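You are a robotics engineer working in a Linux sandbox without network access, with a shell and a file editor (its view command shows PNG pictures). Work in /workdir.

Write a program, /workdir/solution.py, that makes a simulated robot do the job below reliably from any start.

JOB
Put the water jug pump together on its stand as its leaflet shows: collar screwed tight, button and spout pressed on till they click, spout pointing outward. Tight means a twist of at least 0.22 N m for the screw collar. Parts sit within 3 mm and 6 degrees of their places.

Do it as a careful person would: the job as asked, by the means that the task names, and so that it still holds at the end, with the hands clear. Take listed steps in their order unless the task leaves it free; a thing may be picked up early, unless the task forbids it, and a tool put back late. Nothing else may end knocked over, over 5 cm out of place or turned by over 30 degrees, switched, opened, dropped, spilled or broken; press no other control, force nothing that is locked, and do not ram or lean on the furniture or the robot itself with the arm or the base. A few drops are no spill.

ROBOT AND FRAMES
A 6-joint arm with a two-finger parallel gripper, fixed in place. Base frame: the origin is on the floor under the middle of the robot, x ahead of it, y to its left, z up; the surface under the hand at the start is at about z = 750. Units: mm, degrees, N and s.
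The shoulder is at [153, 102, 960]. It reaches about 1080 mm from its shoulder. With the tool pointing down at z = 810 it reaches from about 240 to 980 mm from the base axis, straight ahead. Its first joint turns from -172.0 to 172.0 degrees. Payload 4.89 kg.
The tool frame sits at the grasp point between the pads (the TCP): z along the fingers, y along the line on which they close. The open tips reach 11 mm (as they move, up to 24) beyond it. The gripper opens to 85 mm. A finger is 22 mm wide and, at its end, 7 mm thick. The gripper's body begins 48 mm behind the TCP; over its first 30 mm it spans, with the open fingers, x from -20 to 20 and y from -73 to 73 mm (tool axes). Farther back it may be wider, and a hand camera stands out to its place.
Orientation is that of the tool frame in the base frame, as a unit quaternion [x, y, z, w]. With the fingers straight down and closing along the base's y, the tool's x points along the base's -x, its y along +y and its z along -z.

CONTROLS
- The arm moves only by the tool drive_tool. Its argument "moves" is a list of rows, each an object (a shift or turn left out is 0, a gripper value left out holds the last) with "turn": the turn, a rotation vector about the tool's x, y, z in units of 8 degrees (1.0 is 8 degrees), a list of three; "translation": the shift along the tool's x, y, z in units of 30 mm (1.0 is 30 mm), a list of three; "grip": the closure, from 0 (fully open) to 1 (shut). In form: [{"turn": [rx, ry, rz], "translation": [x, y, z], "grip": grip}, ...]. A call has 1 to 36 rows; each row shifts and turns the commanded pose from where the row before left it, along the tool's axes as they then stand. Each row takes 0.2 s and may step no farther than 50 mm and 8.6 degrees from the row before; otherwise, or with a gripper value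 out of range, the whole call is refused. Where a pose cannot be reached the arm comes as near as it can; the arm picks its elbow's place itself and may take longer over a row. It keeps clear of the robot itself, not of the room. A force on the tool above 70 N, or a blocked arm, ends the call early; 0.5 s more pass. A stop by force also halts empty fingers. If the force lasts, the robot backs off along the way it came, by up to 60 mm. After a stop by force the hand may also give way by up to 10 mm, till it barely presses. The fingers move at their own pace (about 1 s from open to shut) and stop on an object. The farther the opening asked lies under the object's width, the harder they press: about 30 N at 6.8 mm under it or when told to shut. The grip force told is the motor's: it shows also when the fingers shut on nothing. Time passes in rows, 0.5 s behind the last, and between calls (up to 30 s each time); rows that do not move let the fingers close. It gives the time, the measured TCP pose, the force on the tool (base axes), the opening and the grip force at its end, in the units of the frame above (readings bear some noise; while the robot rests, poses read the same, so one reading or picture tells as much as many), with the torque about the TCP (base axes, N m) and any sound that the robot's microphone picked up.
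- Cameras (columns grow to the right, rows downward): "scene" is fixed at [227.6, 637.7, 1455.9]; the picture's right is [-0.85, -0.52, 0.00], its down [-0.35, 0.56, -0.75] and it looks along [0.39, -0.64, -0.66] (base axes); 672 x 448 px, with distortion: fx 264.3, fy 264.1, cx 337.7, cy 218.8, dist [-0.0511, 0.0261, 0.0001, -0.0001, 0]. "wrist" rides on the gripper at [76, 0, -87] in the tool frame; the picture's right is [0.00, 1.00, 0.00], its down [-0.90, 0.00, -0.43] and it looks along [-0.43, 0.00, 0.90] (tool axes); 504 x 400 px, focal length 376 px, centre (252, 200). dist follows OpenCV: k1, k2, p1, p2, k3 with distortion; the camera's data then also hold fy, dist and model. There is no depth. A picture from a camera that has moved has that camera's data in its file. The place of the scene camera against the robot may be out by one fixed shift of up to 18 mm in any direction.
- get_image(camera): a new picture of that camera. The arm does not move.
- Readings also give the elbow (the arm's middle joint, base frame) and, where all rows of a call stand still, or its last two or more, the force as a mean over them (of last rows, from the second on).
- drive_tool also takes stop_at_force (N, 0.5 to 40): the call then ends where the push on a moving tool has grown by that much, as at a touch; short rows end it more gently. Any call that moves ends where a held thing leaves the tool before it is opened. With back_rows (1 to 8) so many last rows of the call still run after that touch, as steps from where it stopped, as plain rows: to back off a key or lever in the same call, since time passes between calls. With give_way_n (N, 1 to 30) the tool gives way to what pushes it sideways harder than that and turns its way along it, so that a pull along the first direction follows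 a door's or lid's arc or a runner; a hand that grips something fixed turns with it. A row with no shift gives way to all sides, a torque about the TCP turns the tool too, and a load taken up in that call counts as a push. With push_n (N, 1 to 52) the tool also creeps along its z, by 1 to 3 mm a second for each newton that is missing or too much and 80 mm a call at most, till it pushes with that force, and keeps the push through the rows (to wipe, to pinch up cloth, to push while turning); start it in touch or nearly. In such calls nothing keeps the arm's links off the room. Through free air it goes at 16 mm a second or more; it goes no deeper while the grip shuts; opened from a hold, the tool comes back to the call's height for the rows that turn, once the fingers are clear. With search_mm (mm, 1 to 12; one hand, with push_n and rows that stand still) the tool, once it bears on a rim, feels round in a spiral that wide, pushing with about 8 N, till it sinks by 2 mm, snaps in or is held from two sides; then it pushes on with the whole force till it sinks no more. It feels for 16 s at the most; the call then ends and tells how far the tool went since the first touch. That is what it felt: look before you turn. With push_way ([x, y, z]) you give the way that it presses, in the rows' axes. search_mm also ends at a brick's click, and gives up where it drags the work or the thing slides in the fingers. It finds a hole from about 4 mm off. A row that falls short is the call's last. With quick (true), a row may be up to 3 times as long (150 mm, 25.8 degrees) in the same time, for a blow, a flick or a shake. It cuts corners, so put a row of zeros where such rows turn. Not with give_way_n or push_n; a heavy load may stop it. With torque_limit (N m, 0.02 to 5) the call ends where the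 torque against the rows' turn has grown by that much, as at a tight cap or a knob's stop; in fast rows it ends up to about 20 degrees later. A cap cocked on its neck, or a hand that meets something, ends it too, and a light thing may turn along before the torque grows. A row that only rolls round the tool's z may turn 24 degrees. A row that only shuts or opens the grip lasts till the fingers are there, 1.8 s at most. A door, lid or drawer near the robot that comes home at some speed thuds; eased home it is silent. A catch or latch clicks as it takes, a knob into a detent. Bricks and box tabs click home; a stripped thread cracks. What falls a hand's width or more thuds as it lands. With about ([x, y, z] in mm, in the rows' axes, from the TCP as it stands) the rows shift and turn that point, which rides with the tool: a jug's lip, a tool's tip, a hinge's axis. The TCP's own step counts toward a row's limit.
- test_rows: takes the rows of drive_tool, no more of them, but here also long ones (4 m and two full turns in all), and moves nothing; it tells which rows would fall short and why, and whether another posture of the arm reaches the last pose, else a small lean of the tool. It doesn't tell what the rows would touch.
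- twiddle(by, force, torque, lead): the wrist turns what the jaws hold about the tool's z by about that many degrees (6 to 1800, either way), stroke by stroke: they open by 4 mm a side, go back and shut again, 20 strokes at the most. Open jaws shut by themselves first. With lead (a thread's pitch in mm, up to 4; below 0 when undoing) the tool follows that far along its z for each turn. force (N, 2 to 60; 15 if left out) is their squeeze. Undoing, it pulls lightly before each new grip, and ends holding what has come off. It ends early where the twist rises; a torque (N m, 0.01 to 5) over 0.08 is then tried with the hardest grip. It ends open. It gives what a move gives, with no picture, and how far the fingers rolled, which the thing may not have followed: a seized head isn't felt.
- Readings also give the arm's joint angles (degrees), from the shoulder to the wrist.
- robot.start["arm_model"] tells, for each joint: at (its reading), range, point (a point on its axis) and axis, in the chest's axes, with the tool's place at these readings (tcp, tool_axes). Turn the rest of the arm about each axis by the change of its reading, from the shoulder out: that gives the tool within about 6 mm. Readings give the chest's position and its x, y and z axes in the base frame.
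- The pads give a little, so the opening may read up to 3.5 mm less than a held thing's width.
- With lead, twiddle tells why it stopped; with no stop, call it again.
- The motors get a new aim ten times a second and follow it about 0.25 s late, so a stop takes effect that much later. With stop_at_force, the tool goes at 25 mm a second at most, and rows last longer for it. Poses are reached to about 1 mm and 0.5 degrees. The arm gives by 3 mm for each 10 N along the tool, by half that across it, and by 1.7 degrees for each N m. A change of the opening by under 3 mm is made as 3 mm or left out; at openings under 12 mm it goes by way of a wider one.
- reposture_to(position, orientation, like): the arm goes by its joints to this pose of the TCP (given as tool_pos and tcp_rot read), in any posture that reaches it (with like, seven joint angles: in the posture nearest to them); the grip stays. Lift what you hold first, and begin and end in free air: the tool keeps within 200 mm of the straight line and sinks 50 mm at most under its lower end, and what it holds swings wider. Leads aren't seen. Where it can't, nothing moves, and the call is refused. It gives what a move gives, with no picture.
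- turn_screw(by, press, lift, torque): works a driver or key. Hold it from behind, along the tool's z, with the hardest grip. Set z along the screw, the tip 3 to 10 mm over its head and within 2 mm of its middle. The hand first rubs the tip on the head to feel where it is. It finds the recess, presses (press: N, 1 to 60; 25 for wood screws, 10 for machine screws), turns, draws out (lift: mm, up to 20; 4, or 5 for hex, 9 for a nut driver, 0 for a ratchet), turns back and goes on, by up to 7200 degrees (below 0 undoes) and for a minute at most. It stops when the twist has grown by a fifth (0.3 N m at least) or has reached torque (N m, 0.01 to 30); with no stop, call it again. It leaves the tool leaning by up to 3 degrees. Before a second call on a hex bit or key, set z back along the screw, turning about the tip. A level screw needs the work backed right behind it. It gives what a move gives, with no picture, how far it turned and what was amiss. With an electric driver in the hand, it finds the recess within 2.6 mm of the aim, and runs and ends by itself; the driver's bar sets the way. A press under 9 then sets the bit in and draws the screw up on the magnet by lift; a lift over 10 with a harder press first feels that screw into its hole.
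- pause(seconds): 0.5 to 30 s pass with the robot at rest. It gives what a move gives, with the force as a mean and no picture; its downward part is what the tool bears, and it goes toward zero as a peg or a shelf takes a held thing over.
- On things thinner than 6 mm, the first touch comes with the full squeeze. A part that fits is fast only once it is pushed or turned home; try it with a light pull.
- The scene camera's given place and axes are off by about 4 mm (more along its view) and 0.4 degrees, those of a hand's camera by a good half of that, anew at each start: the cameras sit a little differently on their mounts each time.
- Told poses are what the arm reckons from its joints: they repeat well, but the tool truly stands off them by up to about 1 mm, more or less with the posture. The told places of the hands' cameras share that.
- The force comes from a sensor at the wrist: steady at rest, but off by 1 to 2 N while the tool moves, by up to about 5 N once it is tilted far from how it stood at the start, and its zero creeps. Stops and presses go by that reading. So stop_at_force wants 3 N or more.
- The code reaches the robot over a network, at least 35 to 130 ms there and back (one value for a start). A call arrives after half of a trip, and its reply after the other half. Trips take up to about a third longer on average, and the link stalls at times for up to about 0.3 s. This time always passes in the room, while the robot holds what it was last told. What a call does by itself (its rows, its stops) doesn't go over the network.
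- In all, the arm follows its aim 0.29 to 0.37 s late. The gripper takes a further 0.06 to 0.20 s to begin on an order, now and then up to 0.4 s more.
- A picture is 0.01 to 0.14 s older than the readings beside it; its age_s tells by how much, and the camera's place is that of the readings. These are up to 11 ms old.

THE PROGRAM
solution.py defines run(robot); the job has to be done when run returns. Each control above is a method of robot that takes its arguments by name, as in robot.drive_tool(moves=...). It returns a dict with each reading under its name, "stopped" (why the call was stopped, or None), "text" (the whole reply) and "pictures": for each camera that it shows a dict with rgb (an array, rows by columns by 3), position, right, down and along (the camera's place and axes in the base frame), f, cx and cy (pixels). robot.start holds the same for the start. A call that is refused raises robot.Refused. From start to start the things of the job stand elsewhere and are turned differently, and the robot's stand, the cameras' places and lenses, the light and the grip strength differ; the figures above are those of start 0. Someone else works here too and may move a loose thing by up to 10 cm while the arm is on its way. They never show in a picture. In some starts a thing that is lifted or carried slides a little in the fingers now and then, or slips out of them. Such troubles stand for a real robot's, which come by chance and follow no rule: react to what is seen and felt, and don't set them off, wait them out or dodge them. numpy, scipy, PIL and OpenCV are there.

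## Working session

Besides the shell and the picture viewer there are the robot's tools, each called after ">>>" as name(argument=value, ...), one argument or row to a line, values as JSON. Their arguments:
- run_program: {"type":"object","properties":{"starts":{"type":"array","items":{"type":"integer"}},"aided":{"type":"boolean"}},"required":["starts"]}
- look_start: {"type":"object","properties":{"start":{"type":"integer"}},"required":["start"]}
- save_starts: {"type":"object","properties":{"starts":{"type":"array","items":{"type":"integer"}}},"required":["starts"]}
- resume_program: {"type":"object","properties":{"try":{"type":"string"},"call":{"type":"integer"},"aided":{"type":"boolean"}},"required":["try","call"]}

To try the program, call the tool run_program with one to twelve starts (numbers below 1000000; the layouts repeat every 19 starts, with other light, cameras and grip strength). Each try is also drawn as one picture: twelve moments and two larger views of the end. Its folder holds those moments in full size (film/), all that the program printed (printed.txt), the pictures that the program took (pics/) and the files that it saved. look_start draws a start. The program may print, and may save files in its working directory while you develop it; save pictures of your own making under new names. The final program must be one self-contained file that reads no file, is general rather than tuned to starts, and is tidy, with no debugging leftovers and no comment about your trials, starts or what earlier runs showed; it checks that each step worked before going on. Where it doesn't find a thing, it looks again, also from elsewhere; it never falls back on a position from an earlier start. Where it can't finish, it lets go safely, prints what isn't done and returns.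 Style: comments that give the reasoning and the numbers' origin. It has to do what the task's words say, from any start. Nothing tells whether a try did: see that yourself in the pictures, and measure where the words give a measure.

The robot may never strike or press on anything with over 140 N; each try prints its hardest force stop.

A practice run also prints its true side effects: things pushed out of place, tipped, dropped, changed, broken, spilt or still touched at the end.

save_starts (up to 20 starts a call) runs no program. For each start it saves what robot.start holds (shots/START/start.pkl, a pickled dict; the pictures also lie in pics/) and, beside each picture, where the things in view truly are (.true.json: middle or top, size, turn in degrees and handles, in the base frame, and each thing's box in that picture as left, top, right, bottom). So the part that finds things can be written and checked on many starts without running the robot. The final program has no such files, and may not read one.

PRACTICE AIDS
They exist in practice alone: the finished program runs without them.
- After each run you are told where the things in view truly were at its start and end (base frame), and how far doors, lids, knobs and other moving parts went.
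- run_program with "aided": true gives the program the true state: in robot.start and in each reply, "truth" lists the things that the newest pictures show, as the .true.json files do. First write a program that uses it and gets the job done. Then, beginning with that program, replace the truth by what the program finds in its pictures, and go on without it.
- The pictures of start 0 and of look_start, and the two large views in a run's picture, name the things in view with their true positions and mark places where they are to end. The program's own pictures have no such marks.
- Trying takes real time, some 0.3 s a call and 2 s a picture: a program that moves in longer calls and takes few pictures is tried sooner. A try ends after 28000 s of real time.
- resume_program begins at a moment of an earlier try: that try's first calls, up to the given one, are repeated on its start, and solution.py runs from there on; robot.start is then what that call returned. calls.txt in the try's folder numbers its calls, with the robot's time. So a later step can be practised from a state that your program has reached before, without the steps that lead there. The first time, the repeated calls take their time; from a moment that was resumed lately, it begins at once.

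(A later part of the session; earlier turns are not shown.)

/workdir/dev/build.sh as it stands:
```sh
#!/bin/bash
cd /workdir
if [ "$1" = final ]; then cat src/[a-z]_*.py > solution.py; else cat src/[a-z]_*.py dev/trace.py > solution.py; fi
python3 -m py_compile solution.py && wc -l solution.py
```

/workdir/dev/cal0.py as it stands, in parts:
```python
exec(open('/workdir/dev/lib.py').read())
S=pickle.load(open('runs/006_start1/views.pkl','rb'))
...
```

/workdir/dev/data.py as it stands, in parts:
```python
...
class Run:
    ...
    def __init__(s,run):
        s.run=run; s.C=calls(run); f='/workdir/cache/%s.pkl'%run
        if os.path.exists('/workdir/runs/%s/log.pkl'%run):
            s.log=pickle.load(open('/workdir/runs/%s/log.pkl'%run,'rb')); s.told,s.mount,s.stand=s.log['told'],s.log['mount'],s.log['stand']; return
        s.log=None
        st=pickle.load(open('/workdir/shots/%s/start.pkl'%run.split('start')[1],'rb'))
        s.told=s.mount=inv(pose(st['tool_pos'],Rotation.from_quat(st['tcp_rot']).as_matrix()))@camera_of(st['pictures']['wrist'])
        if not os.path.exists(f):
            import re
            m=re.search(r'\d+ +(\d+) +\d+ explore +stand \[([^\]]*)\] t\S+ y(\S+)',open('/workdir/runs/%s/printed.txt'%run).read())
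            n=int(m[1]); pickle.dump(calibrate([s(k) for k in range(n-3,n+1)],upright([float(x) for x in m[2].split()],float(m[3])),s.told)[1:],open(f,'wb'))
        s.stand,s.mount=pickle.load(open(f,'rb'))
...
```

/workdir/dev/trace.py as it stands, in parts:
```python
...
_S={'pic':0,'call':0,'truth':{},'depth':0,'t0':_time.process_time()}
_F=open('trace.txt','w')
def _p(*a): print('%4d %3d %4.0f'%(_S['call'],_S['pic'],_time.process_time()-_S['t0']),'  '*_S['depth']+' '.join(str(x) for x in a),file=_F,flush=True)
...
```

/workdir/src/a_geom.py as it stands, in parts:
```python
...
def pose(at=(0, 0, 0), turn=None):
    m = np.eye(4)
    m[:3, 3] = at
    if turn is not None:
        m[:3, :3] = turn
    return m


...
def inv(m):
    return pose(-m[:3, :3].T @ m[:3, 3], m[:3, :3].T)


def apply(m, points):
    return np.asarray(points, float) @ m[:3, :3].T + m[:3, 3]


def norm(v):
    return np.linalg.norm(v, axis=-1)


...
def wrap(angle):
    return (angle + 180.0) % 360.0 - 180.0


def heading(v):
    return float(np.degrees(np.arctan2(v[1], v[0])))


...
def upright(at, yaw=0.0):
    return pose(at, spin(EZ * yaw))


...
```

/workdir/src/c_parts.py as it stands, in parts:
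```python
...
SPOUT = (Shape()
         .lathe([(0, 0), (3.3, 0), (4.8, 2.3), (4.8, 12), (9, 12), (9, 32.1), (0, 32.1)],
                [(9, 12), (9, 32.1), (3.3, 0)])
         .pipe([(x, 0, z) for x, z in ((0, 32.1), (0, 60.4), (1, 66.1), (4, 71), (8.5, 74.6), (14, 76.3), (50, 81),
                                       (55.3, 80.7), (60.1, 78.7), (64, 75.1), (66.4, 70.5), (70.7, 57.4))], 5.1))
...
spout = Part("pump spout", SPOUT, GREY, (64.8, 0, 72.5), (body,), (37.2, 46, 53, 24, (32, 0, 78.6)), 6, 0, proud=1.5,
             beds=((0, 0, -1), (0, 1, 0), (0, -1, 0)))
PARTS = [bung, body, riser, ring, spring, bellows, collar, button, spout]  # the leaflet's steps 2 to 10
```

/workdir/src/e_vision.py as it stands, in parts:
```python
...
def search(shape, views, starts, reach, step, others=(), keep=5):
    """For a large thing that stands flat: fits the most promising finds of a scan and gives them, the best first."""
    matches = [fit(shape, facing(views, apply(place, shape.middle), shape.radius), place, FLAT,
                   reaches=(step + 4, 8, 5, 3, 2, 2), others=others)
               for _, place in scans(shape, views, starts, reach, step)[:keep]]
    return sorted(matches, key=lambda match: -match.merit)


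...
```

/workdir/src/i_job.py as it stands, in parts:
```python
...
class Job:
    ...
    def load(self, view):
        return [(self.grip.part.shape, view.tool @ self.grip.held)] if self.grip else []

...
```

>>> run_program(
  starts=[131,138,139,140,141,142,143,144,145,146,147,148],
  aided=true,
)

```text
start 131: the program ran to its end; ended at 714 s after 405 calls; force stops 0; side effects: none; picture: runs/039_start131/film.png
truly, at the start (base frame, mm): pump stand middle [725.0, -5.0, 790.0], turned -90.0 degrees; neck bung middle [757.0, 180.0, 766.0], turned 14.0 degrees; pump body middle [602.0, 318.0, 783.0], turned -139.0 degrees; riser tube middle [788.0, 291.0, 792.0], turned -143.0 degrees; valve ring middle [737.0, 344.0, 757.0], turned 35.0 degrees; pump spring middle [565.0, 151.0, 782.0], turned 68.0 degrees; pump bellows middle [676.0, -358.0, 790.0], turned 2.0 degrees; screw collar middle [665.0, -177.0, 765.0], turned -21.0 degrees; press button middle [555.0, -334.0, 759.0], turned 145.0 degrees; pump spout middle [783.0, -325.0, 808.0], turned -90.0 degrees
truly, at the end (base frame, mm): pump stand middle [725.0, -5.0, 790.0], turned -90.0 degrees; pump body middle [725.0, -11.0, 821.0], turned -91.0 degrees; pump bellows middle [725.0, 10.0, 876.0], turned 31.0 degrees; screw collar middle [725.0, 10.0, 847.0], turned -134.0 degrees; press button middle [725.0, 10.0, 908.0], turned -172.0 degrees; pump spout middle [723.0, -87.0, 866.0], turned -92.0 degrees; pump parts board middle [715.0, 215.0, 770.0], turned -90.0 degrees; pump leaflet middle [965.0, -21.0, 883.0], turned -91.0 degrees
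The pump is together.

start 138: the program ran to its end; ended at 694 s after 401 calls; force stops 0; side effects: none; picture: runs/039_start138/film.png
truly, at the start (base frame, mm): pump stand middle [675.0, 45.0, 790.0], turned -90.0 degrees; neck bung middle [718.0, 422.0, 758.0], turned 91.0 degrees; pump body middle [557.0, 233.0, 786.0], turned -174.0 degrees; riser tube middle [558.0, 134.0, 784.0], turned 167.0 degrees; valve ring middle [799.0, 284.0, 757.0], turned -2.0 degrees; pump spring middle [887.0, 325.0, 782.0], turned 142.0 degrees; pump bellows middle [585.0, -285.0, 790.0], turned -16.0 degrees; screw collar middle [541.0, -33.0, 760.0], turned -117.0 degrees; press button middle [851.0, -281.0, 759.0], turned 166.0 degrees; pump spout middle [735.0, -282.0, 808.0], turned -95.0 degrees; spout board middle [683.0, -243.0, 764.0], turned -95.0 degrees
truly, at the end (base frame, mm): pump stand middle [675.0, 45.0, 790.0], turned -90.0 degrees; pump body middle [675.0, 39.0, 821.0], turned -88.0 degrees; pump bellows middle [674.0, 59.0, 876.0], turned 14.0 degrees; screw collar middle [674.0, 59.0, 847.0], turned 58.0 degrees; press button middle [674.0, 59.0, 908.0], turned -163.0 degrees; pump spout middle [677.0, -37.0, 866.0], turned -88.0 degrees; pump leaflet middle [915.0, 14.0, 883.0], turned -87.0 degrees; pump parts board middle [665.0, 265.0, 770.0], turned -90.0 degrees
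The pump is together.

start 139: the program ran to its end; ended at 755 s after 448 calls; force stops 0; side effects: none; picture: runs/039_start139/film.png
truly, at the start (base frame, mm): pump stand middle [742.0, 70.0, 790.0], turned -103.0 degrees; neck bung middle [747.0, 303.0, 766.0], turned -78.0 degrees; pump body middle [644.0, 314.0, 786.0], turned -73.0 degrees; riser tube middle [873.0, 476.0, 784.0], turned -48.0 degrees; valve ring middle [757.0, 219.0, 765.0], turned -38.0 degrees; pump spring middle [937.0, 366.0, 782.0], turned 39.0 degrees; pump bellows middle [815.0, -125.0, 790.0], turned -19.0 degrees; screw collar middle [681.0, -150.0, 768.0], turned -2.0 degrees; press button middle [545.0, -190.0, 759.0], turned 25.0 degrees; pump spout middle [772.0, -216.0, 808.0], turned -90.0 degrees; spout board middle [717.0, -182.0, 764.0], turned -90.0 degrees; pump parts board middle [715.0, 315.0, 770.0], turned -90.0 degrees
truly, at the end (base frame, mm): pump stand middle [742.0, 70.0, 790.0], turned -103.0 degrees; pump body middle [741.0, 64.0, 821.0], turned -102.0 degrees; pump bellows middle [746.0, 85.0, 876.0], turned -35.0 degrees; screw collar middle [745.0, 84.0, 847.0], turned -157.0 degrees; press button middle [746.0, 85.0, 908.0], turned 69.0 degrees; pump spout middle [724.0, -10.0, 866.0], turned -103.0 degrees; pump leaflet middle [974.0, 65.0, 883.0], turned -90.0 degrees; pump parts board middle [715.0, 315.0, 770.0], turned -90.0 degrees; spout board middle [717.0, -181.0, 764.0], turned -90.0 degrees
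Trying again: the pump body slipped out of the fingers
Trying again: the fingers did not close on the press button
The pump is together.

start 140: the program ran to its end; ended at 724 s after 398 calls; force stops 0; side effects: none; picture: runs/039_start140/film.png
truly, at the start (base frame, mm): pump stand middle [731.0, 333.0, 790.0], turned -37.0 degrees; neck bung middle [503.0, 253.0, 758.0], turned 140.0 degrees; pump body middle [401.0, 464.0, 783.0], turned -61.0 degrees; riser tube middle [493.0, 666.0, 784.0], turned 103.0 degrees; valve ring middle [414.0, 573.0, 757.0], turned 60.0 degrees; pump spring middle [548.0, 523.0, 790.0], turned -59.0 degrees; pump bellows middle [815.0, 75.0, 790.0], turned -155.0 degrees; screw collar middle [744.0, 116.0, 764.0], turned -55.0 degrees; press button middle [604.0, 236.0, 759.0], turned -146.0 degrees; pump spout middle [961.0, 149.0, 808.0], turned -40.0 degrees
truly, at the end (base frame, mm): pump stand middle [731.0, 333.0, 790.0], turned -37.0 degrees; pump body middle [736.0, 330.0, 821.0], turned -36.0 degrees; pump bellows middle [720.0, 342.0, 876.0], turned -126.0 degrees; screw collar middle [719.0, 342.0, 847.0], turned 135.0 degrees; press button middle [720.0, 342.0, 908.0], turned -131.0 degrees; pump spout middle [798.0, 285.0, 866.0], turned -36.0 degrees; pump leaflet middle [845.0, 503.0, 883.0], turned -45.0 degrees; pump parts board middle [549.0, 478.0, 770.0], turned -49.0 degrees
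The pump is together.

start 141: the program ran to its end; ended at 694 s after 405 calls; force stops 0; side effects: none; picture: runs/039_start141/film.png
truly, at the start (base frame, mm): pump stand middle [631.0, -27.0, 790.0], turned -96.0 degrees; neck bung middle [420.0, 189.0, 758.0], turned 9.0 degrees; pump body middle [662.0, 171.0, 786.0], turned 62.0 degrees; riser tube middle [664.0, 301.0, 792.0], turned 39.0 degrees; valve ring middle [549.0, 337.0, 757.0], turned 65.0 degrees; pump spring middle [514.0, 32.0, 782.0], turned -11.0 degrees; pump bellows middle [672.0, -199.0, 790.0], turned 85.0 degrees; screw collar middle [462.0, -265.0, 760.0], turned 167.0 degrees; press button middle [616.0, -325.0, 767.0], turned 73.0 degrees; pump spout middle [691.0, -314.0, 808.0], turned -93.0 degrees; pump parts board middle [629.0, 204.0, 770.0], turned -89.0 degrees
truly, at the end (base frame, mm): pump stand middle [631.0, -27.0, 790.0], turned -96.0 degrees; pump body middle [631.0, -34.0, 821.0], turned -95.0 degrees; pump bellows middle [633.0, -13.0, 876.0], turned 100.0 degrees; screw collar middle [633.0, -13.0, 847.0], turned 29.0 degrees; press button middle [633.0, -13.0, 908.0], turned 89.0 degrees; pump spout middle [624.0, -110.0, 866.0], turned -95.0 degrees; pump parts board middle [629.0, 204.0, 770.0], turned -89.0 degrees; pump leaflet middle [878.0, 3.0, 883.0], turned -91.0 degrees
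The pump is together.

start 142: the program ran to its end; ended at 906 s after 562 calls; force stops 0; side effects: none; picture: runs/039_start142/film.png
truly, at the start (base frame, mm): pump stand middle [778.0, -16.0, 790.0], turned -99.0 degrees; neck bung middle [939.0, 424.0, 758.0], turned 114.0 degrees; pump body middle [580.0, 246.0, 778.0], turned -114.0 degrees; riser tube middle [644.0, -6.0, 784.0], turned 39.0 degrees; valve ring middle [872.0, 244.0, 762.0], turned 78.0 degrees; pump spring middle [569.0, 96.0, 782.0], turned -178.0 degrees; pump bellows middle [909.0, -255.0, 772.0], turned -92.0 degrees; screw collar middle [527.0, -184.0, 760.0], turned 169.0 degrees; press button middle [701.0, -272.0, 767.0], turned 10.0 degrees; pump spout middle [810.0, -298.0, 808.0], turned -91.0 degrees; spout board middle [756.0, -263.0, 764.0], turned -91.0 degrees
truly, at the end (base frame, mm): pump stand middle [778.0, -16.0, 790.0], turned -99.0 degrees; pump body middle [777.0, -22.0, 821.0], turned -101.0 degrees; pump bellows middle [781.0, -2.0, 876.0], turned 85.0 degrees; screw collar middle [781.0, -2.0, 847.0], turned 12.0 degrees; press button middle [781.0, -2.0, 908.0], turned 39.0 degrees; pump spout middle [763.0, -97.0, 866.0], turned -101.0 degrees; pump parts board middle [765.0, 215.0, 770.0], turned -90.0 degrees; pump leaflet middle [1022.0, -43.0, 883.0], turned -87.0 degrees; spout board middle [755.0, -263.0, 764.0], turned -91.0 degrees
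Trying again: the valve ring is no longer where it was
Trying again: the pump bellows slipped out of the fingers
Trying again: the press button slipped out of the fingers
The pump is together.

start 143: the program ran to its end; ended at 776 s after 434 calls; force stops 0; side effects: none; picture: runs/039_start143/film.png
truly, at the start (base frame, mm): pump stand middle [552.0, 544.0, 790.0], turned -45.0 degrees; neck bung middle [317.0, 908.0, 758.0], turned 145.0 degrees; pump body middle [375.0, 605.0, 786.0], turned 135.0 degrees; riser tube middle [457.0, 942.0, 784.0], turned -26.0 degrees; pump spring middle [664.0, 476.0, 782.0], turned 125.0 degrees; pump bellows middle [554.0, 249.0, 782.0], turned 150.0 degrees; screw collar middle [659.0, 278.0, 768.0], turned 69.0 degrees; press button middle [749.0, 228.0, 767.0], turned 109.0 degrees; pump spout middle [792.0, 368.0, 808.0], turned -45.0 degrees; pump parts board middle [389.0, 693.0, 770.0], turned -45.0 degrees
truly, at the end (base frame, mm): pump stand middle [552.0, 544.0, 790.0], turned -45.0 degrees; pump body middle [556.0, 540.0, 821.0], turned -44.0 degrees; pump bellows middle [542.0, 555.0, 876.0], turned 178.0 degrees; screw collar middle [542.0, 555.0, 847.0], turned -102.0 degrees; press button middle [542.0, 555.0, 908.0], turned -159.0 degrees; pump spout middle [611.0, 487.0, 866.0], turned -44.0 degrees; pump leaflet middle [704.0, 715.0, 883.0], turned -42.0 degrees; pump parts board middle [389.0, 693.0, 770.0], turned -45.0 degrees
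Trying again: the screw collar is no longer where it was
The pump is together.

start 144: the program ran to its end; ended at 772 s after 438 calls; force stops 0; side effects: none; picture: runs/039_start144/film.png
truly, at the start (base frame, mm): pump stand middle [646.0, -25.0, 790.0], turned -97.0 degrees; neck bung middle [631.0, 379.0, 758.0], turned 140.0 degrees; pump body middle [474.0, 29.0, 778.0], turned -145.0 degrees; riser tube middle [546.0, 207.0, 792.0], turned 146.0 degrees; valve ring middle [778.0, 268.0, 757.0], turned -103.0 degrees; pump spring middle [660.0, 216.0, 790.0], turned -165.0 degrees; pump bellows middle [631.0, -203.0, 790.0], turned 160.0 degrees; screw collar middle [524.0, -194.0, 765.0], turned -55.0 degrees; press button middle [545.0, -465.0, 759.0], turned -152.0 degrees; pump spout middle [696.0, -297.0, 808.0], turned -92.0 degrees; pump parts board middle [606.0, 205.0, 770.0], turned -89.0 degrees; pump leaflet middle [878.0, -22.0, 883.0], turned -90.0 degrees; spout board middle [642.0, -261.0, 764.0], turned -92.0 degrees
truly, at the end (base frame, mm): pump stand middle [646.0, -25.0, 790.0], turned -97.0 degrees; pump body middle [645.0, -32.0, 821.0], turned -98.0 degrees; pump bellows middle [649.0, -10.0, 876.0], turned 172.0 degrees; screw collar middle [648.0, -11.0, 847.0], turned 104.0 degrees; press button middle [649.0, -10.0, 908.0], turned -108.0 degrees; pump spout middle [634.0, -107.0, 866.0], turned -99.0 degrees; pump leaflet middle [878.0, -22.0, 883.0], turned -90.0 degrees; pump parts board middle [606.0, 205.0, 770.0], turned -89.0 degrees; spout board middle [642.0, -261.0, 764.0], turned -92.0 degrees
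The pump is together.

start 145: the program ran to its end; ended at 733 s after 404 calls; force stops 0; side effects: none; picture: runs/039_start145/film.png
truly, at the start (base frame, mm): pump stand middle [625.0, -5.0, 790.0], turned -90.0 degrees; neck bung middle [626.0, 328.0, 763.0], turned 72.0 degrees; pump body middle [445.0, -102.0, 778.0], turned 133.0 degrees; riser tube middle [626.0, 400.0, 784.0], turned 10.0 degrees; valve ring middle [733.0, 40.0, 757.0], turned 3.0 degrees; pump spring middle [474.0, 49.0, 782.0], turned 61.0 degrees; pump bellows middle [612.0, -166.0, 790.0], turned 102.0 degrees; screw collar middle [448.0, -233.0, 760.0], turned -1.0 degrees; press button middle [531.0, -346.0, 767.0], turned 128.0 degrees; pump spout middle [679.0, -290.0, 808.0], turned -91.0 degrees; spout board middle [624.0, -255.0, 764.0], turned -91.0 degrees
truly, at the end (base frame, mm): pump stand middle [625.0, -5.0, 790.0], turned -90.0 degrees; pump body middle [625.0, -11.0, 821.0], turned -91.0 degrees; pump bellows middle [625.0, 9.0, 876.0], turned 111.0 degrees; screw collar middle [625.0, 10.0, 847.0], turned -157.0 degrees; press button middle [625.0, 9.0, 908.0], turned 171.0 degrees; pump spout middle [623.0, -87.0, 866.0], turned -92.0 degrees; pump parts board middle [615.0, 215.0, 770.0], turned -90.0 degrees; pump leaflet middle [870.0, -9.0, 883.0], turned -88.0 degrees
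The pump is together.

start 146: the program ran to its end; ended at 735 s after 400 calls; force stops 0; side effects: none; picture: runs/039_start146/film.png
truly, at the start (base frame, mm): pump stand middle [613.0, 83.0, 790.0], turned -84.0 degrees; neck bung middle [499.0, 400.0, 764.0], turned 93.0 degrees; pump body middle [557.0, 257.0, 786.0], turned -6.0 degrees; riser tube middle [577.0, 493.0, 784.0], turned -96.0 degrees; valve ring middle [404.0, 232.0, 757.0], turned -40.0 degrees; pump spring middle [715.0, 496.0, 782.0], turned -104.0 degrees; pump bellows middle [632.0, -323.0, 782.0], turned 56.0 degrees; screw collar middle [585.0, -73.0, 768.0], turned -163.0 degrees; press button middle [479.0, -193.0, 759.0], turned -89.0 degrees; pump spout middle [670.0, -199.0, 808.0], turned -90.0 degrees; spout board middle [615.0, -165.0, 764.0], turned -90.0 degrees
truly, at the end (base frame, mm): pump stand middle [613.0, 83.0, 790.0], turned -84.0 degrees; pump body middle [614.0, 77.0, 821.0], turned -85.0 degrees; pump bellows middle [613.0, 98.0, 876.0], turned 96.0 degrees; screw collar middle [612.0, 97.0, 847.0], turned 23.0 degrees; press button middle [613.0, 98.0, 908.0], turned -76.0 degrees; pump spout middle [620.0, 1.0, 866.0], turned -85.0 degrees; pump parts board middle [604.0, 307.0, 770.0], turned -91.0 degrees; pump leaflet middle [866.0, 104.0, 883.0], turned -93.0 degrees; spout board middle [615.0, -165.0, 764.0], turned -90.0 degrees
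The pump is together.

start 147: the program ran to its end; ended at 808 s after 452 calls; force stops 0; side effects: none; picture: runs/039_start147/film.png
truly, at the start (base frame, mm): pump stand middle [652.0, 84.0, 790.0], turned -96.0 degrees; neck bung middle [683.0, 526.0, 758.0], turned 90.0 degrees; pump body middle [568.0, 265.0, 786.0], turned 96.0 degrees; riser tube middle [438.0, 277.0, 784.0], turned 75.0 degrees; valve ring middle [780.0, 329.0, 757.0], turned 76.0 degrees; pump spring middle [497.0, 162.0, 782.0], turned -57.0 degrees; pump bellows middle [531.0, -226.0, 790.0], turned -80.0 degrees; screw collar middle [419.0, -186.0, 760.0], turned 152.0 degrees; press button middle [458.0, -87.0, 759.0], turned -167.0 degrees; pump spout middle [670.0, -199.0, 808.0], turned -90.0 degrees; spout board middle [615.0, -165.0, 764.0], turned -90.0 degrees
truly, at the end (base frame, mm): pump stand middle [652.0, 84.0, 790.0], turned -96.0 degrees; pump body middle [651.0, 78.0, 821.0], turned -97.0 degrees; pump bellows middle [653.0, 98.0, 876.0], turned -52.0 degrees; screw collar middle [654.0, 98.0, 847.0], turned 12.0 degrees; press button middle [653.0, 98.0, 908.0], turned -138.0 degrees; pump spout middle [641.0, 2.0, 866.0], turned -98.0 degrees; pump leaflet middle [876.0, 87.0, 883.0], turned -91.0 degrees; pump parts board middle [615.0, 315.0, 770.0], turned -90.0 degrees; spout board middle [615.0, -165.0, 764.0], turned -90.0 degrees
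Trying again: the pump body slipped out of the fingers
The pump is together.

start 148: the program ran to its end; ended at 709 s after 400 calls; force stops 0; side effects: none; picture: runs/039_start148/film.png
truly, at the start (base frame, mm): pump stand middle [702.0, 122.0, 790.0], turned -98.0 degrees; neck bung middle [811.0, 492.0, 758.0], turned 49.0 degrees; pump body middle [531.0, 311.0, 781.0], turned 145.0 degrees; riser tube middle [733.0, 563.0, 784.0], turned 142.0 degrees; valve ring middle [629.0, 540.0, 757.0], turned -17.0 degrees; pump spring middle [664.0, 404.0, 790.0], turned 47.0 degrees; pump bellows middle [617.0, -60.0, 790.0], turned 36.0 degrees; screw collar middle [842.0, -134.0, 760.0], turned -91.0 degrees; press button middle [621.0, -170.0, 767.0], turned 85.0 degrees; pump spout middle [698.0, -133.0, 808.0], turned -90.0 degrees; pump parts board middle [665.0, 365.0, 770.0], turned -90.0 degrees
truly, at the end (base frame, mm): pump stand middle [702.0, 122.0, 790.0], turned -98.0 degrees; pump body middle [701.0, 115.0, 821.0], turned -98.0 degrees; pump bellows middle [703.0, 136.0, 876.0], turned 53.0 degrees; screw collar middle [704.0, 136.0, 847.0], turned 145.0 degrees; press button middle [703.0, 136.0, 908.0], turned 115.0 degrees; pump spout middle [691.0, 40.0, 866.0], turned -98.0 degrees; pump leaflet middle [923.0, 151.0, 883.0], turned -90.0 degrees; spout board middle [644.0, -99.0, 764.0], turned -90.0 degrees; pump parts board middle [665.0, 365.0, 770.0], turned -90.0 degrees
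The pump is together.
```

```bash
cd /workdir && cat > dev/t_inner.py <<'EOF'
exec(open('/workdir/dev/lib.py').read())
res={p.name:[] for p in PARTS}
for f in sorted(sum([glob.glob('/workdir/runs/%s_*/log.pkl'%r) for r in sys.argv[1:]],[])):
    if 'together' not in open(f.replace('log.pkl','printed.txt')).read(): continue
    L=pickle.load(open(f,'rb'))['pics']; prev={}; last={}
    for n,e in L.items():
        tr=e['truth']
        for p in PARTS:
            t=tr.get(p.name)
            if t is not None and t is not prev.get(p.name) and 'pump stand' in tr: last[p.name]=(n,t,tr['pump stand'])
            prev[p.name]=t
    for p in PARTS:
        n,t,s=last[p.name]; S=upright((*s['centre'][:2],750),s['yaw'])@pose((-15,0,0))
        d=apply(inv(S),t['centre'])-apply(p.seat,p.shape.middle)
        res[p.name].append((norm(d[:2]),d[2],min(t['tilt'],180-t['tilt']) if p.reversible else t['tilt'],wrap(t['yaw']-s['yaw'])*(not p.shape.round),f.split('/')[3],n))
for k,v in res.items():
    a=np.array([x[:4] for x in v]); print('%-13s n=%d aside med %.1f max %.1f | dz %.1f..%.1f | tilt max %d | yaw max %d'%(k,len(v),np.median(a[:,0]),a[:,0].max(),a[:,1].min(),a[:,1].max(),a[:,2].max(),abs(a[:,3]).max()),[(x[4],x[5],np.round(x[:4],1).tolist()) for x in v if np.hypot(x[0],x[1])>2.9 or x[2]>5][:5])
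EOF
python3 dev/t_inner.py 036 037 038 039
```

```text
neck bung     n=46 aside med 1.0 max 2.0 | dz 0.0..0.0 | tilt max 0 | yaw max 0 []
pump body     n=46 aside med 0.4 max 2.2 | dz -0.5..-0.5 | tilt max 0 | yaw max 2 []
riser tube    n=46 aside med 1.1 max 2.0 | dz 0.0..0.0 | tilt max 0 | yaw max 0 []
valve ring    n=46 aside med 1.1 max 2.5 | dz 0.0..0.0 | tilt max 0 | yaw max 0 []
pump spring   n=46 aside med 1.4 max 2.7 | dz 0.5..0.5 | tilt max 0 | yaw max 0 []
pump bellows  n=46 aside med 1.1 max 2.0 | dz 0.0..0.0 | tilt max 0 | yaw max 0 []
screw collar  n=46 aside med 0.9 max 1.4 | dz 0.0..0.0 | tilt max 0 | yaw max 0 []
press button  n=46 aside med 1.1 max 2.0 | dz 0.5..0.5 | tilt max 0 | yaw max 0 []
pump spout    n=46 aside med 1.5 max 3.0 | dz 0.6..0.6 | tilt max 0 | yaw max 2 [('037_start121', 92, [3.0, 0.6, 0.0, 2.0])]
```

```bash
cd /workdir && cat > dev/t_yaw.py <<'EOF'
exec(open('/workdir/dev/lib.py').read())
import re
rows=[]
for f in sorted(sum([glob.glob('/workdir/runs/%s_*/log.pkl'%r) for r in sys.argv[1:]],[])):
    if 'together' not in open(f.replace('log.pkl','printed.txt')).read(): continue
    L=pickle.load(open(f,'rb'))['pics']; e=L[max(L)]; tr=e['truth']; s=tr['pump stand']; t=tr['pump spout']
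    T=open(f.replace('log.pkl','trace.txt')).read()
    n=int(re.search(r'\d+ +(\d+) +\d+ fit press button True',T)[1]); b=L[n+1]['seated']['pump body']; tb=L[n]['truth']
    tw=re.findall(r'T \[\S+ \S+ (\S+)\].*\n.*screw  True',T)[-1]
    S=upright((*s['centre'][:2],750),heading(e['stand'][:3,0]))@pose((-15,0,0))
    d=apply(inv(S),t['centre'])-apply(spout.seat,SPOUT.middle)
    rows.append((heading(b[:3,0]),apply(b,(64.8,0,40))[1],wrap(tb['pump body']['yaw']-heading(e['stand'][:3,0])),wrap(tr['pump body']['yaw']-heading(e['stand'][:3,0])),wrap(t['yaw']-heading(e['stand'][:3,0])),d[0],d[1],float(tw),wrap(s['yaw']-heading(e['stand'][:3,0]))))
a=np.array(sorted(rows)); print('estyaw esty | true before, after, spout | dx dy | twist standerr'); print(a.round(1))
EOF
python3 dev/t_yaw.py 036 037 038 039
```

```text
estyaw esty | true before, after, spout | dx dy | twist standerr
[[-1.   0.4 -0.3  0.7 -0.3  0.1  0.1  0.6 -0.3]
 [-0.9  0.7 -0.4 -1.4 -1.4  0.2 -1.7  0.4 -0.4]
 [-0.7  0.7 -0.3 -0.3 -1.3  0.2 -0.5  0.5 -0.3]
 [-0.7  0.7 -0.3  1.7  0.7 -0.6  1.9  0.5 -0.3]
 [-0.7  0.8 -0.9  0.1  0.1  0.4  0.5  0.4 -0.9]
 [-0.6  0.9 -0.9  1.1  1.1 -0.4  1.9  0.6  0.1]
 [-0.6  0.8 -0.1 -1.1 -0.1 -1.9 -1.1  0.7 -0.1]
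 [-0.5  0.8 -0.2  0.8  0.8 -0.6  1.3  0.6 -0.2]
 [-0.5  0.8 -0.1  0.9  0.9 -0.9  1.7  0.5 -0.1]
 [-0.5  0.8  0.2  1.2  1.2 -0.8  1.4  0.5  0.2]
 [-0.5  1.  -0.2 -1.2 -2.2  0.2 -1.3  0.5 -0.2]
 [-0.5  0.8  0.3  0.3 -0.7  0.1  0.5  0.5  0.3]
 [-0.5  0.4  0.  -1.  -2.   0.3 -2.   0.5  0. ]
 [-0.5  0.6 -0.1  0.9 -0.1 -1.8  0.1  0.7 -0.1]
 [-0.4  0.7 -0.6  0.4  0.4 -0.5  1.2  0.6 -0.6]
 [-0.4  0.8 -0.1  0.9  1.9  0.3  1.9  0.5 -0.1]
 [-0.4  0.8 -0.9 -1.9 -1.9  0.1 -1.4  0.7  0.1]
 [-0.4  0.6 -0.6  0.4 -0.6 -0.6  0.1  0.5  0.4]
 [-0.4  1.  -0.5  1.5 -0.5 -1.   1.5  0.6  0.5]
 [-0.3  0.8 -0.4  0.6 -0.4 -1.6  0.1  0.7  0.6]
 [-0.3  1.  -0.7 -0.7 -1.7 -0.2 -2.   0.5  0.3]
 [-0.2  0.4 -0.3 -0.3 -1.3  0.1 -1.9  0.5 -0.3]
 [-0.2  1.   0.5 -0.5 -1.5  0.1 -0.3  0.7  0.5]
 [-0.2  0.6 -0.3  0.7 -0.3 -0.7  0.3  0.6 -0.3]
 [-0.2  0.9  0.4  1.4  1.4 -1.   1.9  0.5 -0.6]
 [-0.2  0.4 -0.3  0.7  0.7 -0.6  0.7  0.5 -0.3]
 [-0.1  1.  -0.1 -0.1 -0.1 -0.1  0.4  0.4 -0.1]
 [-0.1  0.9 -0.1 -0.1 -1.1 -0.3 -1.5  0.5 -0.1]
 [-0.1  1.  -0.2 -1.2 -1.2 -0.6 -1.9  0.6 -0.2]
 [ 0.   0.5  0.1  1.1  1.1 -0.8  1.6  0.6  0.1]
 [ 0.  -0.  -0.  -0.  -0.   0.2 -0.9  0.5 -0. ]
 [ 0.   0.3  0.3  1.3 -0.7 -0.1  0.9  0.5  0.3]
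 [ 0.   0.4  0.1 -0.9 -1.9 -0.  -1.7  0.5  0.1]
 [ 0.1 -0.3  0.8 -1.2 -1.2  0.5 -1.   0.4 -0.2]
 [ 0.1  0.6 -0.  -1.  -2.  -0.9 -2.   0.4 -0. ]
 [ 0.1  1.1 -0.  -2.  -2.  -0.5 -2.1  0.6 -0. ]
 [ 0.2 -0.1 -0.1 -1.1 -2.1 -0.9 -2.1  0.5 -0.1]
 [ 0.2 -0.4 -0.7 -0.7 -0.7 -0.4 -0.5  0.6 -1.7]
 [ 0.3  0.6  0.1  1.1 -0.9 -0.7  1.3  0.7  0.1]
 [ 0.4  0.3 -0.1 -2.1 -2.1 -0.2 -2.5  0.6 -0.1]
 [ 0.4  0.7  0.6  1.6  0.6 -0.9  1.3  0.5  0.6]
 [ 0.4  0.9  0.2  2.2  2.2 -0.9  2.3  0.5  0.2]
 [ 0.5 -0.4  0.1 -0.9 -0.9 -0.1 -0.8  0.5  0.1]
 [ 0.9  0.   1.1  1.1  0.1 -0.3  0.2  0.4  0.1]
 [ 1.   0.5  0.9 -0.1 -2.1  0.2 -1.5  0.4 -0.1]
 [ 1.   0.3  0.9 -0.1 -0.1 -0.8 -0.1  0.5 -0.1]]
```

```bash
cd /workdir && for r in 039_start138 039_start131 039_start142 037_start121; do echo == $r; grep -A30 "> fit pump spout" runs/$r/trace.txt | cut -c1-170 | head -18; done
```

```text
== 039_start138
 363  84   60 > fit pump spout
 369  86   61   locate pump spout [ 738.4 -246.7  765.5] t2.6 y-95 ERR [ 0.7  0.4 -1.1] tilt 3/2
 376  87   62   take pump spout gap 10.5 force 28 slant 0 pose [-31.  -1.   2.  63.]
 380  89   63   in_fingers [-0.1  0.2 -0.1] [ 0.   1.2 -0.1] 0.88 ERR [0.3 0.6 0.1] tilt 1/0
 383  90   63   in_fingers [-0.  -0.  -0.2] [-0.1  0.1  0.1] 0.87 ERR [-0.5  0.3  0.4] tilt 0/1
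 383  90   63   follow_stand  gone 1.0
 385  91   63   in_fingers [-0.   0.   0.4] [ 0.  0. -0.] 0.45 ERR [ 0.2  0.1 -0.9] tilt 0/1
 387  91   63   drive 4 False tcp [674.4  -4.7 881.3] F [-1.0, -1.2, -0.5] T [0.21, -0.17, 0.01] gap 10.5/28.2 stopped in row 17: the force on the tool changed by as much
 387  91   63   insert pump spout True at [66.   0.1 74.3] t0.2 y-0
 388  91   63   drive 12 True tcp [674.5  -5.8 877.2] F [-1.0, -3.6, 10.0] T [0.45, -0.13, 0.02] gap 10.5/27.8  []
 389  91   63   drive 18 True tcp [675.2  -7.1 874.8] F [-2.8, -6.6, 18.2] T [0.32, -0.08, 0.01] gap 10.5/28.3  []
 390  91   63   drive 24 True tcp [675.4  -7.8 874.4] F [-4.0, -6.6, 23.2] T [0.3, -0.07, 0.04] gap 10.5/28.3  ['heard: snap']
 391  91   63   drive 1 True tcp [674.7  -5.7 876.7] F [-0.1, -2.2, 3.1] T [0.22, -0.23, -0.04] gap 10.5/28.3  []
 399  93   64   inspect pump spout -0.8 [65.4  1.4 71.7] t0.0 y2 ERR [ 0.  -0.  -1.4] tilt 0/0
 399  93   64 fit pump spout True
 401  93   64 end
== 039_start131
 362  83   68 > fit pump spout
 368  85   69   locate pump spout [ 782.3 -288.7  765.7] t2.8 y-89 ERR [-0.2  1.1 -1. ] tilt 3/2
 375  86   70   take pump spout gap 10.4 force 24 slant 0 pose [-32.  -1.   2.  57.]
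 379  88   71   in_fingers [-0.   0.3 -1.1] [ 0.1  0.4 -0.2] 0.88 ERR [-0.1  1.4  0.2] tilt 1/0
 382  89   71   in_fingers [ 0.   0.1 -0.4] [-0.1 -0.1 -0. ] 0.79 ERR [0.2 0.9 0.6] tilt 0/0
 383  89   71   line_up pump spout False False
 387  90   71   in_fingers [ 0.  0. -0.] [-0.1 -0.  -0. ] 0.80 ERR [-0.1  0.8  0.7] tilt 0/0
 389  91   71   in_fingers [ 0. -0.  0.] [-0.  -0.3  0. ] 0.68 ERR [0.1 1.1 0.6] tilt 0/0
 391  91   71   drive 4 False tcp [724.5 -52.6 880.7] F [1.0, -0.5, 1.0] T [0.07, 0.1, -0.02] gap 10.4/24.6 stopped in row 18: the force on the tool changed by as much  [
 391  91   71   insert pump spout True at [64.5  0.3 74.5] t0.2 y-0
 392  91   71   drive 12 True tcp [724.7 -53.9 878.3] F [-0.1, -2.7, 10.2] T [0.22, 0.02, 0.0] gap 10.4/24.8  []
 393  91   72   drive 18 True tcp [724.5 -55.5 875.8] F [-0.9, -6.9, 15.8] T [0.17, 0.07, 0.01] gap 10.4/24.7  []
 394  91   72   drive 24 True tcp [725.  -56.4 874.8] F [-2.2, -8.0, 23.4] T [0.13, 0.2, 0.04] gap 10.4/24.9  ['heard: snap']
 395  91   72   drive 1 True tcp [724.6 -53.3 877.7] F [1.0, -2.8, 4.9] T [0.11, 0.06, -0.01] gap 10.4/24.4  []
 403  93   72   inspect pump spout -0.5 [64.5 -1.1 72. ] t0.0 y-2 ERR [-1.   1.1 -1.1] tilt 0/0
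 403  93   72 fit pump spout True
 405  93   73 end
== 039_start142
 522 115   77 > fit pump spout
 528 117   78   locate pump spout [ 810.2 -262.8  766.4] t2.4 y-90 ERR [ 0.1  0.3 -0.1] tilt 2/2
 535 118   79   take pump spout gap 10.4 force 32 slant 0 pose [-30.  -1.   2.  60.]
 539 120   79   in_fingers [-0.   0.2  1.3] [ 0.1  0.7 -0.2] 0.82 ERR [-1.1 -1.7 -2.3] tilt 1/1
 542 121   79   in_fingers [-0.   0.1  0.6] [ 0.   1.8 -0.1] 0.64 ERR [-0.3 -1.1 -1.8] tilt 2/1
 544 122   80   in_fingers [-0.  -0.   0.1] [0.  0.7 0. ] 0.61 ERR [-0.5 -2.1 -2.2] tilt 0/1
 546 122   80   drive 4 False tcp [771.7 -65.4 881.2] F [0.5, 0.2, 0.7] T [-0.04, 0.08, -0.05] gap 10.4/31.9 stopped in row 20: the force on the tool changed by as much  
 546 122   80   insert pump spout True at [65.5  1.7 73.1] t0.4 y-0
 547 122   80   drive 12 True tcp [772.3 -66.2 877.5] F [-1.7, -0.6, 10.1] T [0.23, 0.16, 0.0] gap 10.4/32.0  []
 548 122   80   drive 18 True tcp [771.9 -67.3 874.7] F [-3.4, -4.7, 17.2] T [0.24, 0.19, 0.02] gap 10.4/31.3  []
 549 122   80   drive 24 True tcp [772.  -68.  874.6] F [-5.8, -5.8, 24.2] T [0.25, 0.27, 0.0] gap 10.4/31.3  []
 550 122   80   drive 30 True tcp [772.  -68.5 874.2] F [-6.9, -6.1, 30.0] T [0.22, 0.34, 0.03] gap 10.4/31.9  ['heard: snap']
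 551 122   80   drive 1 True tcp [771.8 -65.8 876.6] F [0.2, -2.2, 3.7] T [-0.02, 0.08, -0.05] gap 10.4/31.9  []
 560 124   81   inspect pump spout -0.5 [65.  -0.9 72. ] t0.0 y-1 ERR [ 0.2 -0.3 -1.2] tilt 0/0
 560 124   81 fit pump spout True
 562 124   81 end
== 037_start121
 364  83   69 > fit pump spout
 370  85   71   locate pump spout [933.8 171.3 766. ] t2.5 y-40 ERR [-0.4  0.  -0.5] tilt 2/2
 377  86   72   take pump spout gap 10.4 force 26 slant 10 pose [ 4.  5. -6. 44.]
 381  88   72   in_fingers [ 0.1 -0.1 -0.6] [ 0.2  1.4 -0.1] 0.79 ERR [-0.2 -0.5 -1.2] tilt 2/0
 384  89   72   in_fingers [ 0.  -0.1 -0.3] [-0.  0.  0.] 0.74 ERR [-0.6 -0.4 -0.9] tilt 0/1
 386  90   73   in_fingers [0. 0. 0.] [0. 0. 0.] 0.14 ERR [ 0.1 -0.8 -0.5] tilt 0/1
 388  90   73   drive 4 False tcp [768.9 305.3 882.1] F [0.7, 0.3, 2.8] T [0.03, 0.22, 0.03] gap 10.4/25.5 stopped in row 20: the force on the tool changed by as much  []
 388  90   73   insert pump spout True at [63.4  0.7 75.3] t0.3 y0
 389  90   73   drive 12 True tcp [771.  304.1 877. ] F [0.5, -0.6, 8.5] T [-0.03, 0.29, 0.04] gap 10.4/26.1  []
 390  90   73   drive 18 True tcp [773.4 302.7 874.9] F [2.3, -2.2, 17.9] T [-0.08, 0.37, 0.02] gap 10.4/25.0  ['heard: snap']
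 391  90   73   drive 1 True tcp [771.1 303.9 877.9] F [2.1, -0.5, 4.2] T [-0.1, 0.17, 0.01] gap 10.4/25.1  []
 399  92   74   inspect pump spout -1.2 [64.3  1.5 71.3] t0.0 y2 ERR [-0.5 -0.2 -1.8] tilt 0/0
 399  92   74 fit pump spout True
 401  92   74 end
```

```bash
cd /workdir && dev/build.sh final && grep -nE "truth|pickle|open\(|import " solution.py; grep -niE "#.*(trial|start [0-9]|earlier|run )|\"\"\".*(trial|earlier)" solution.py; md5sum solution.py; cp -r src src_040
```

```text
1819 solution.py
8:import re
9:from contextlib import suppress
10:from functools import cached_property, lru_cache
11:from itertools import cycle, product, takewhile
13:import cv2
14:import numpy as np
15:from scipy.spatial import cKDTree
16:from scipy.spatial.transform import Rotation
613537b9dec5de4356e25c3201420a3d  solution.py
```

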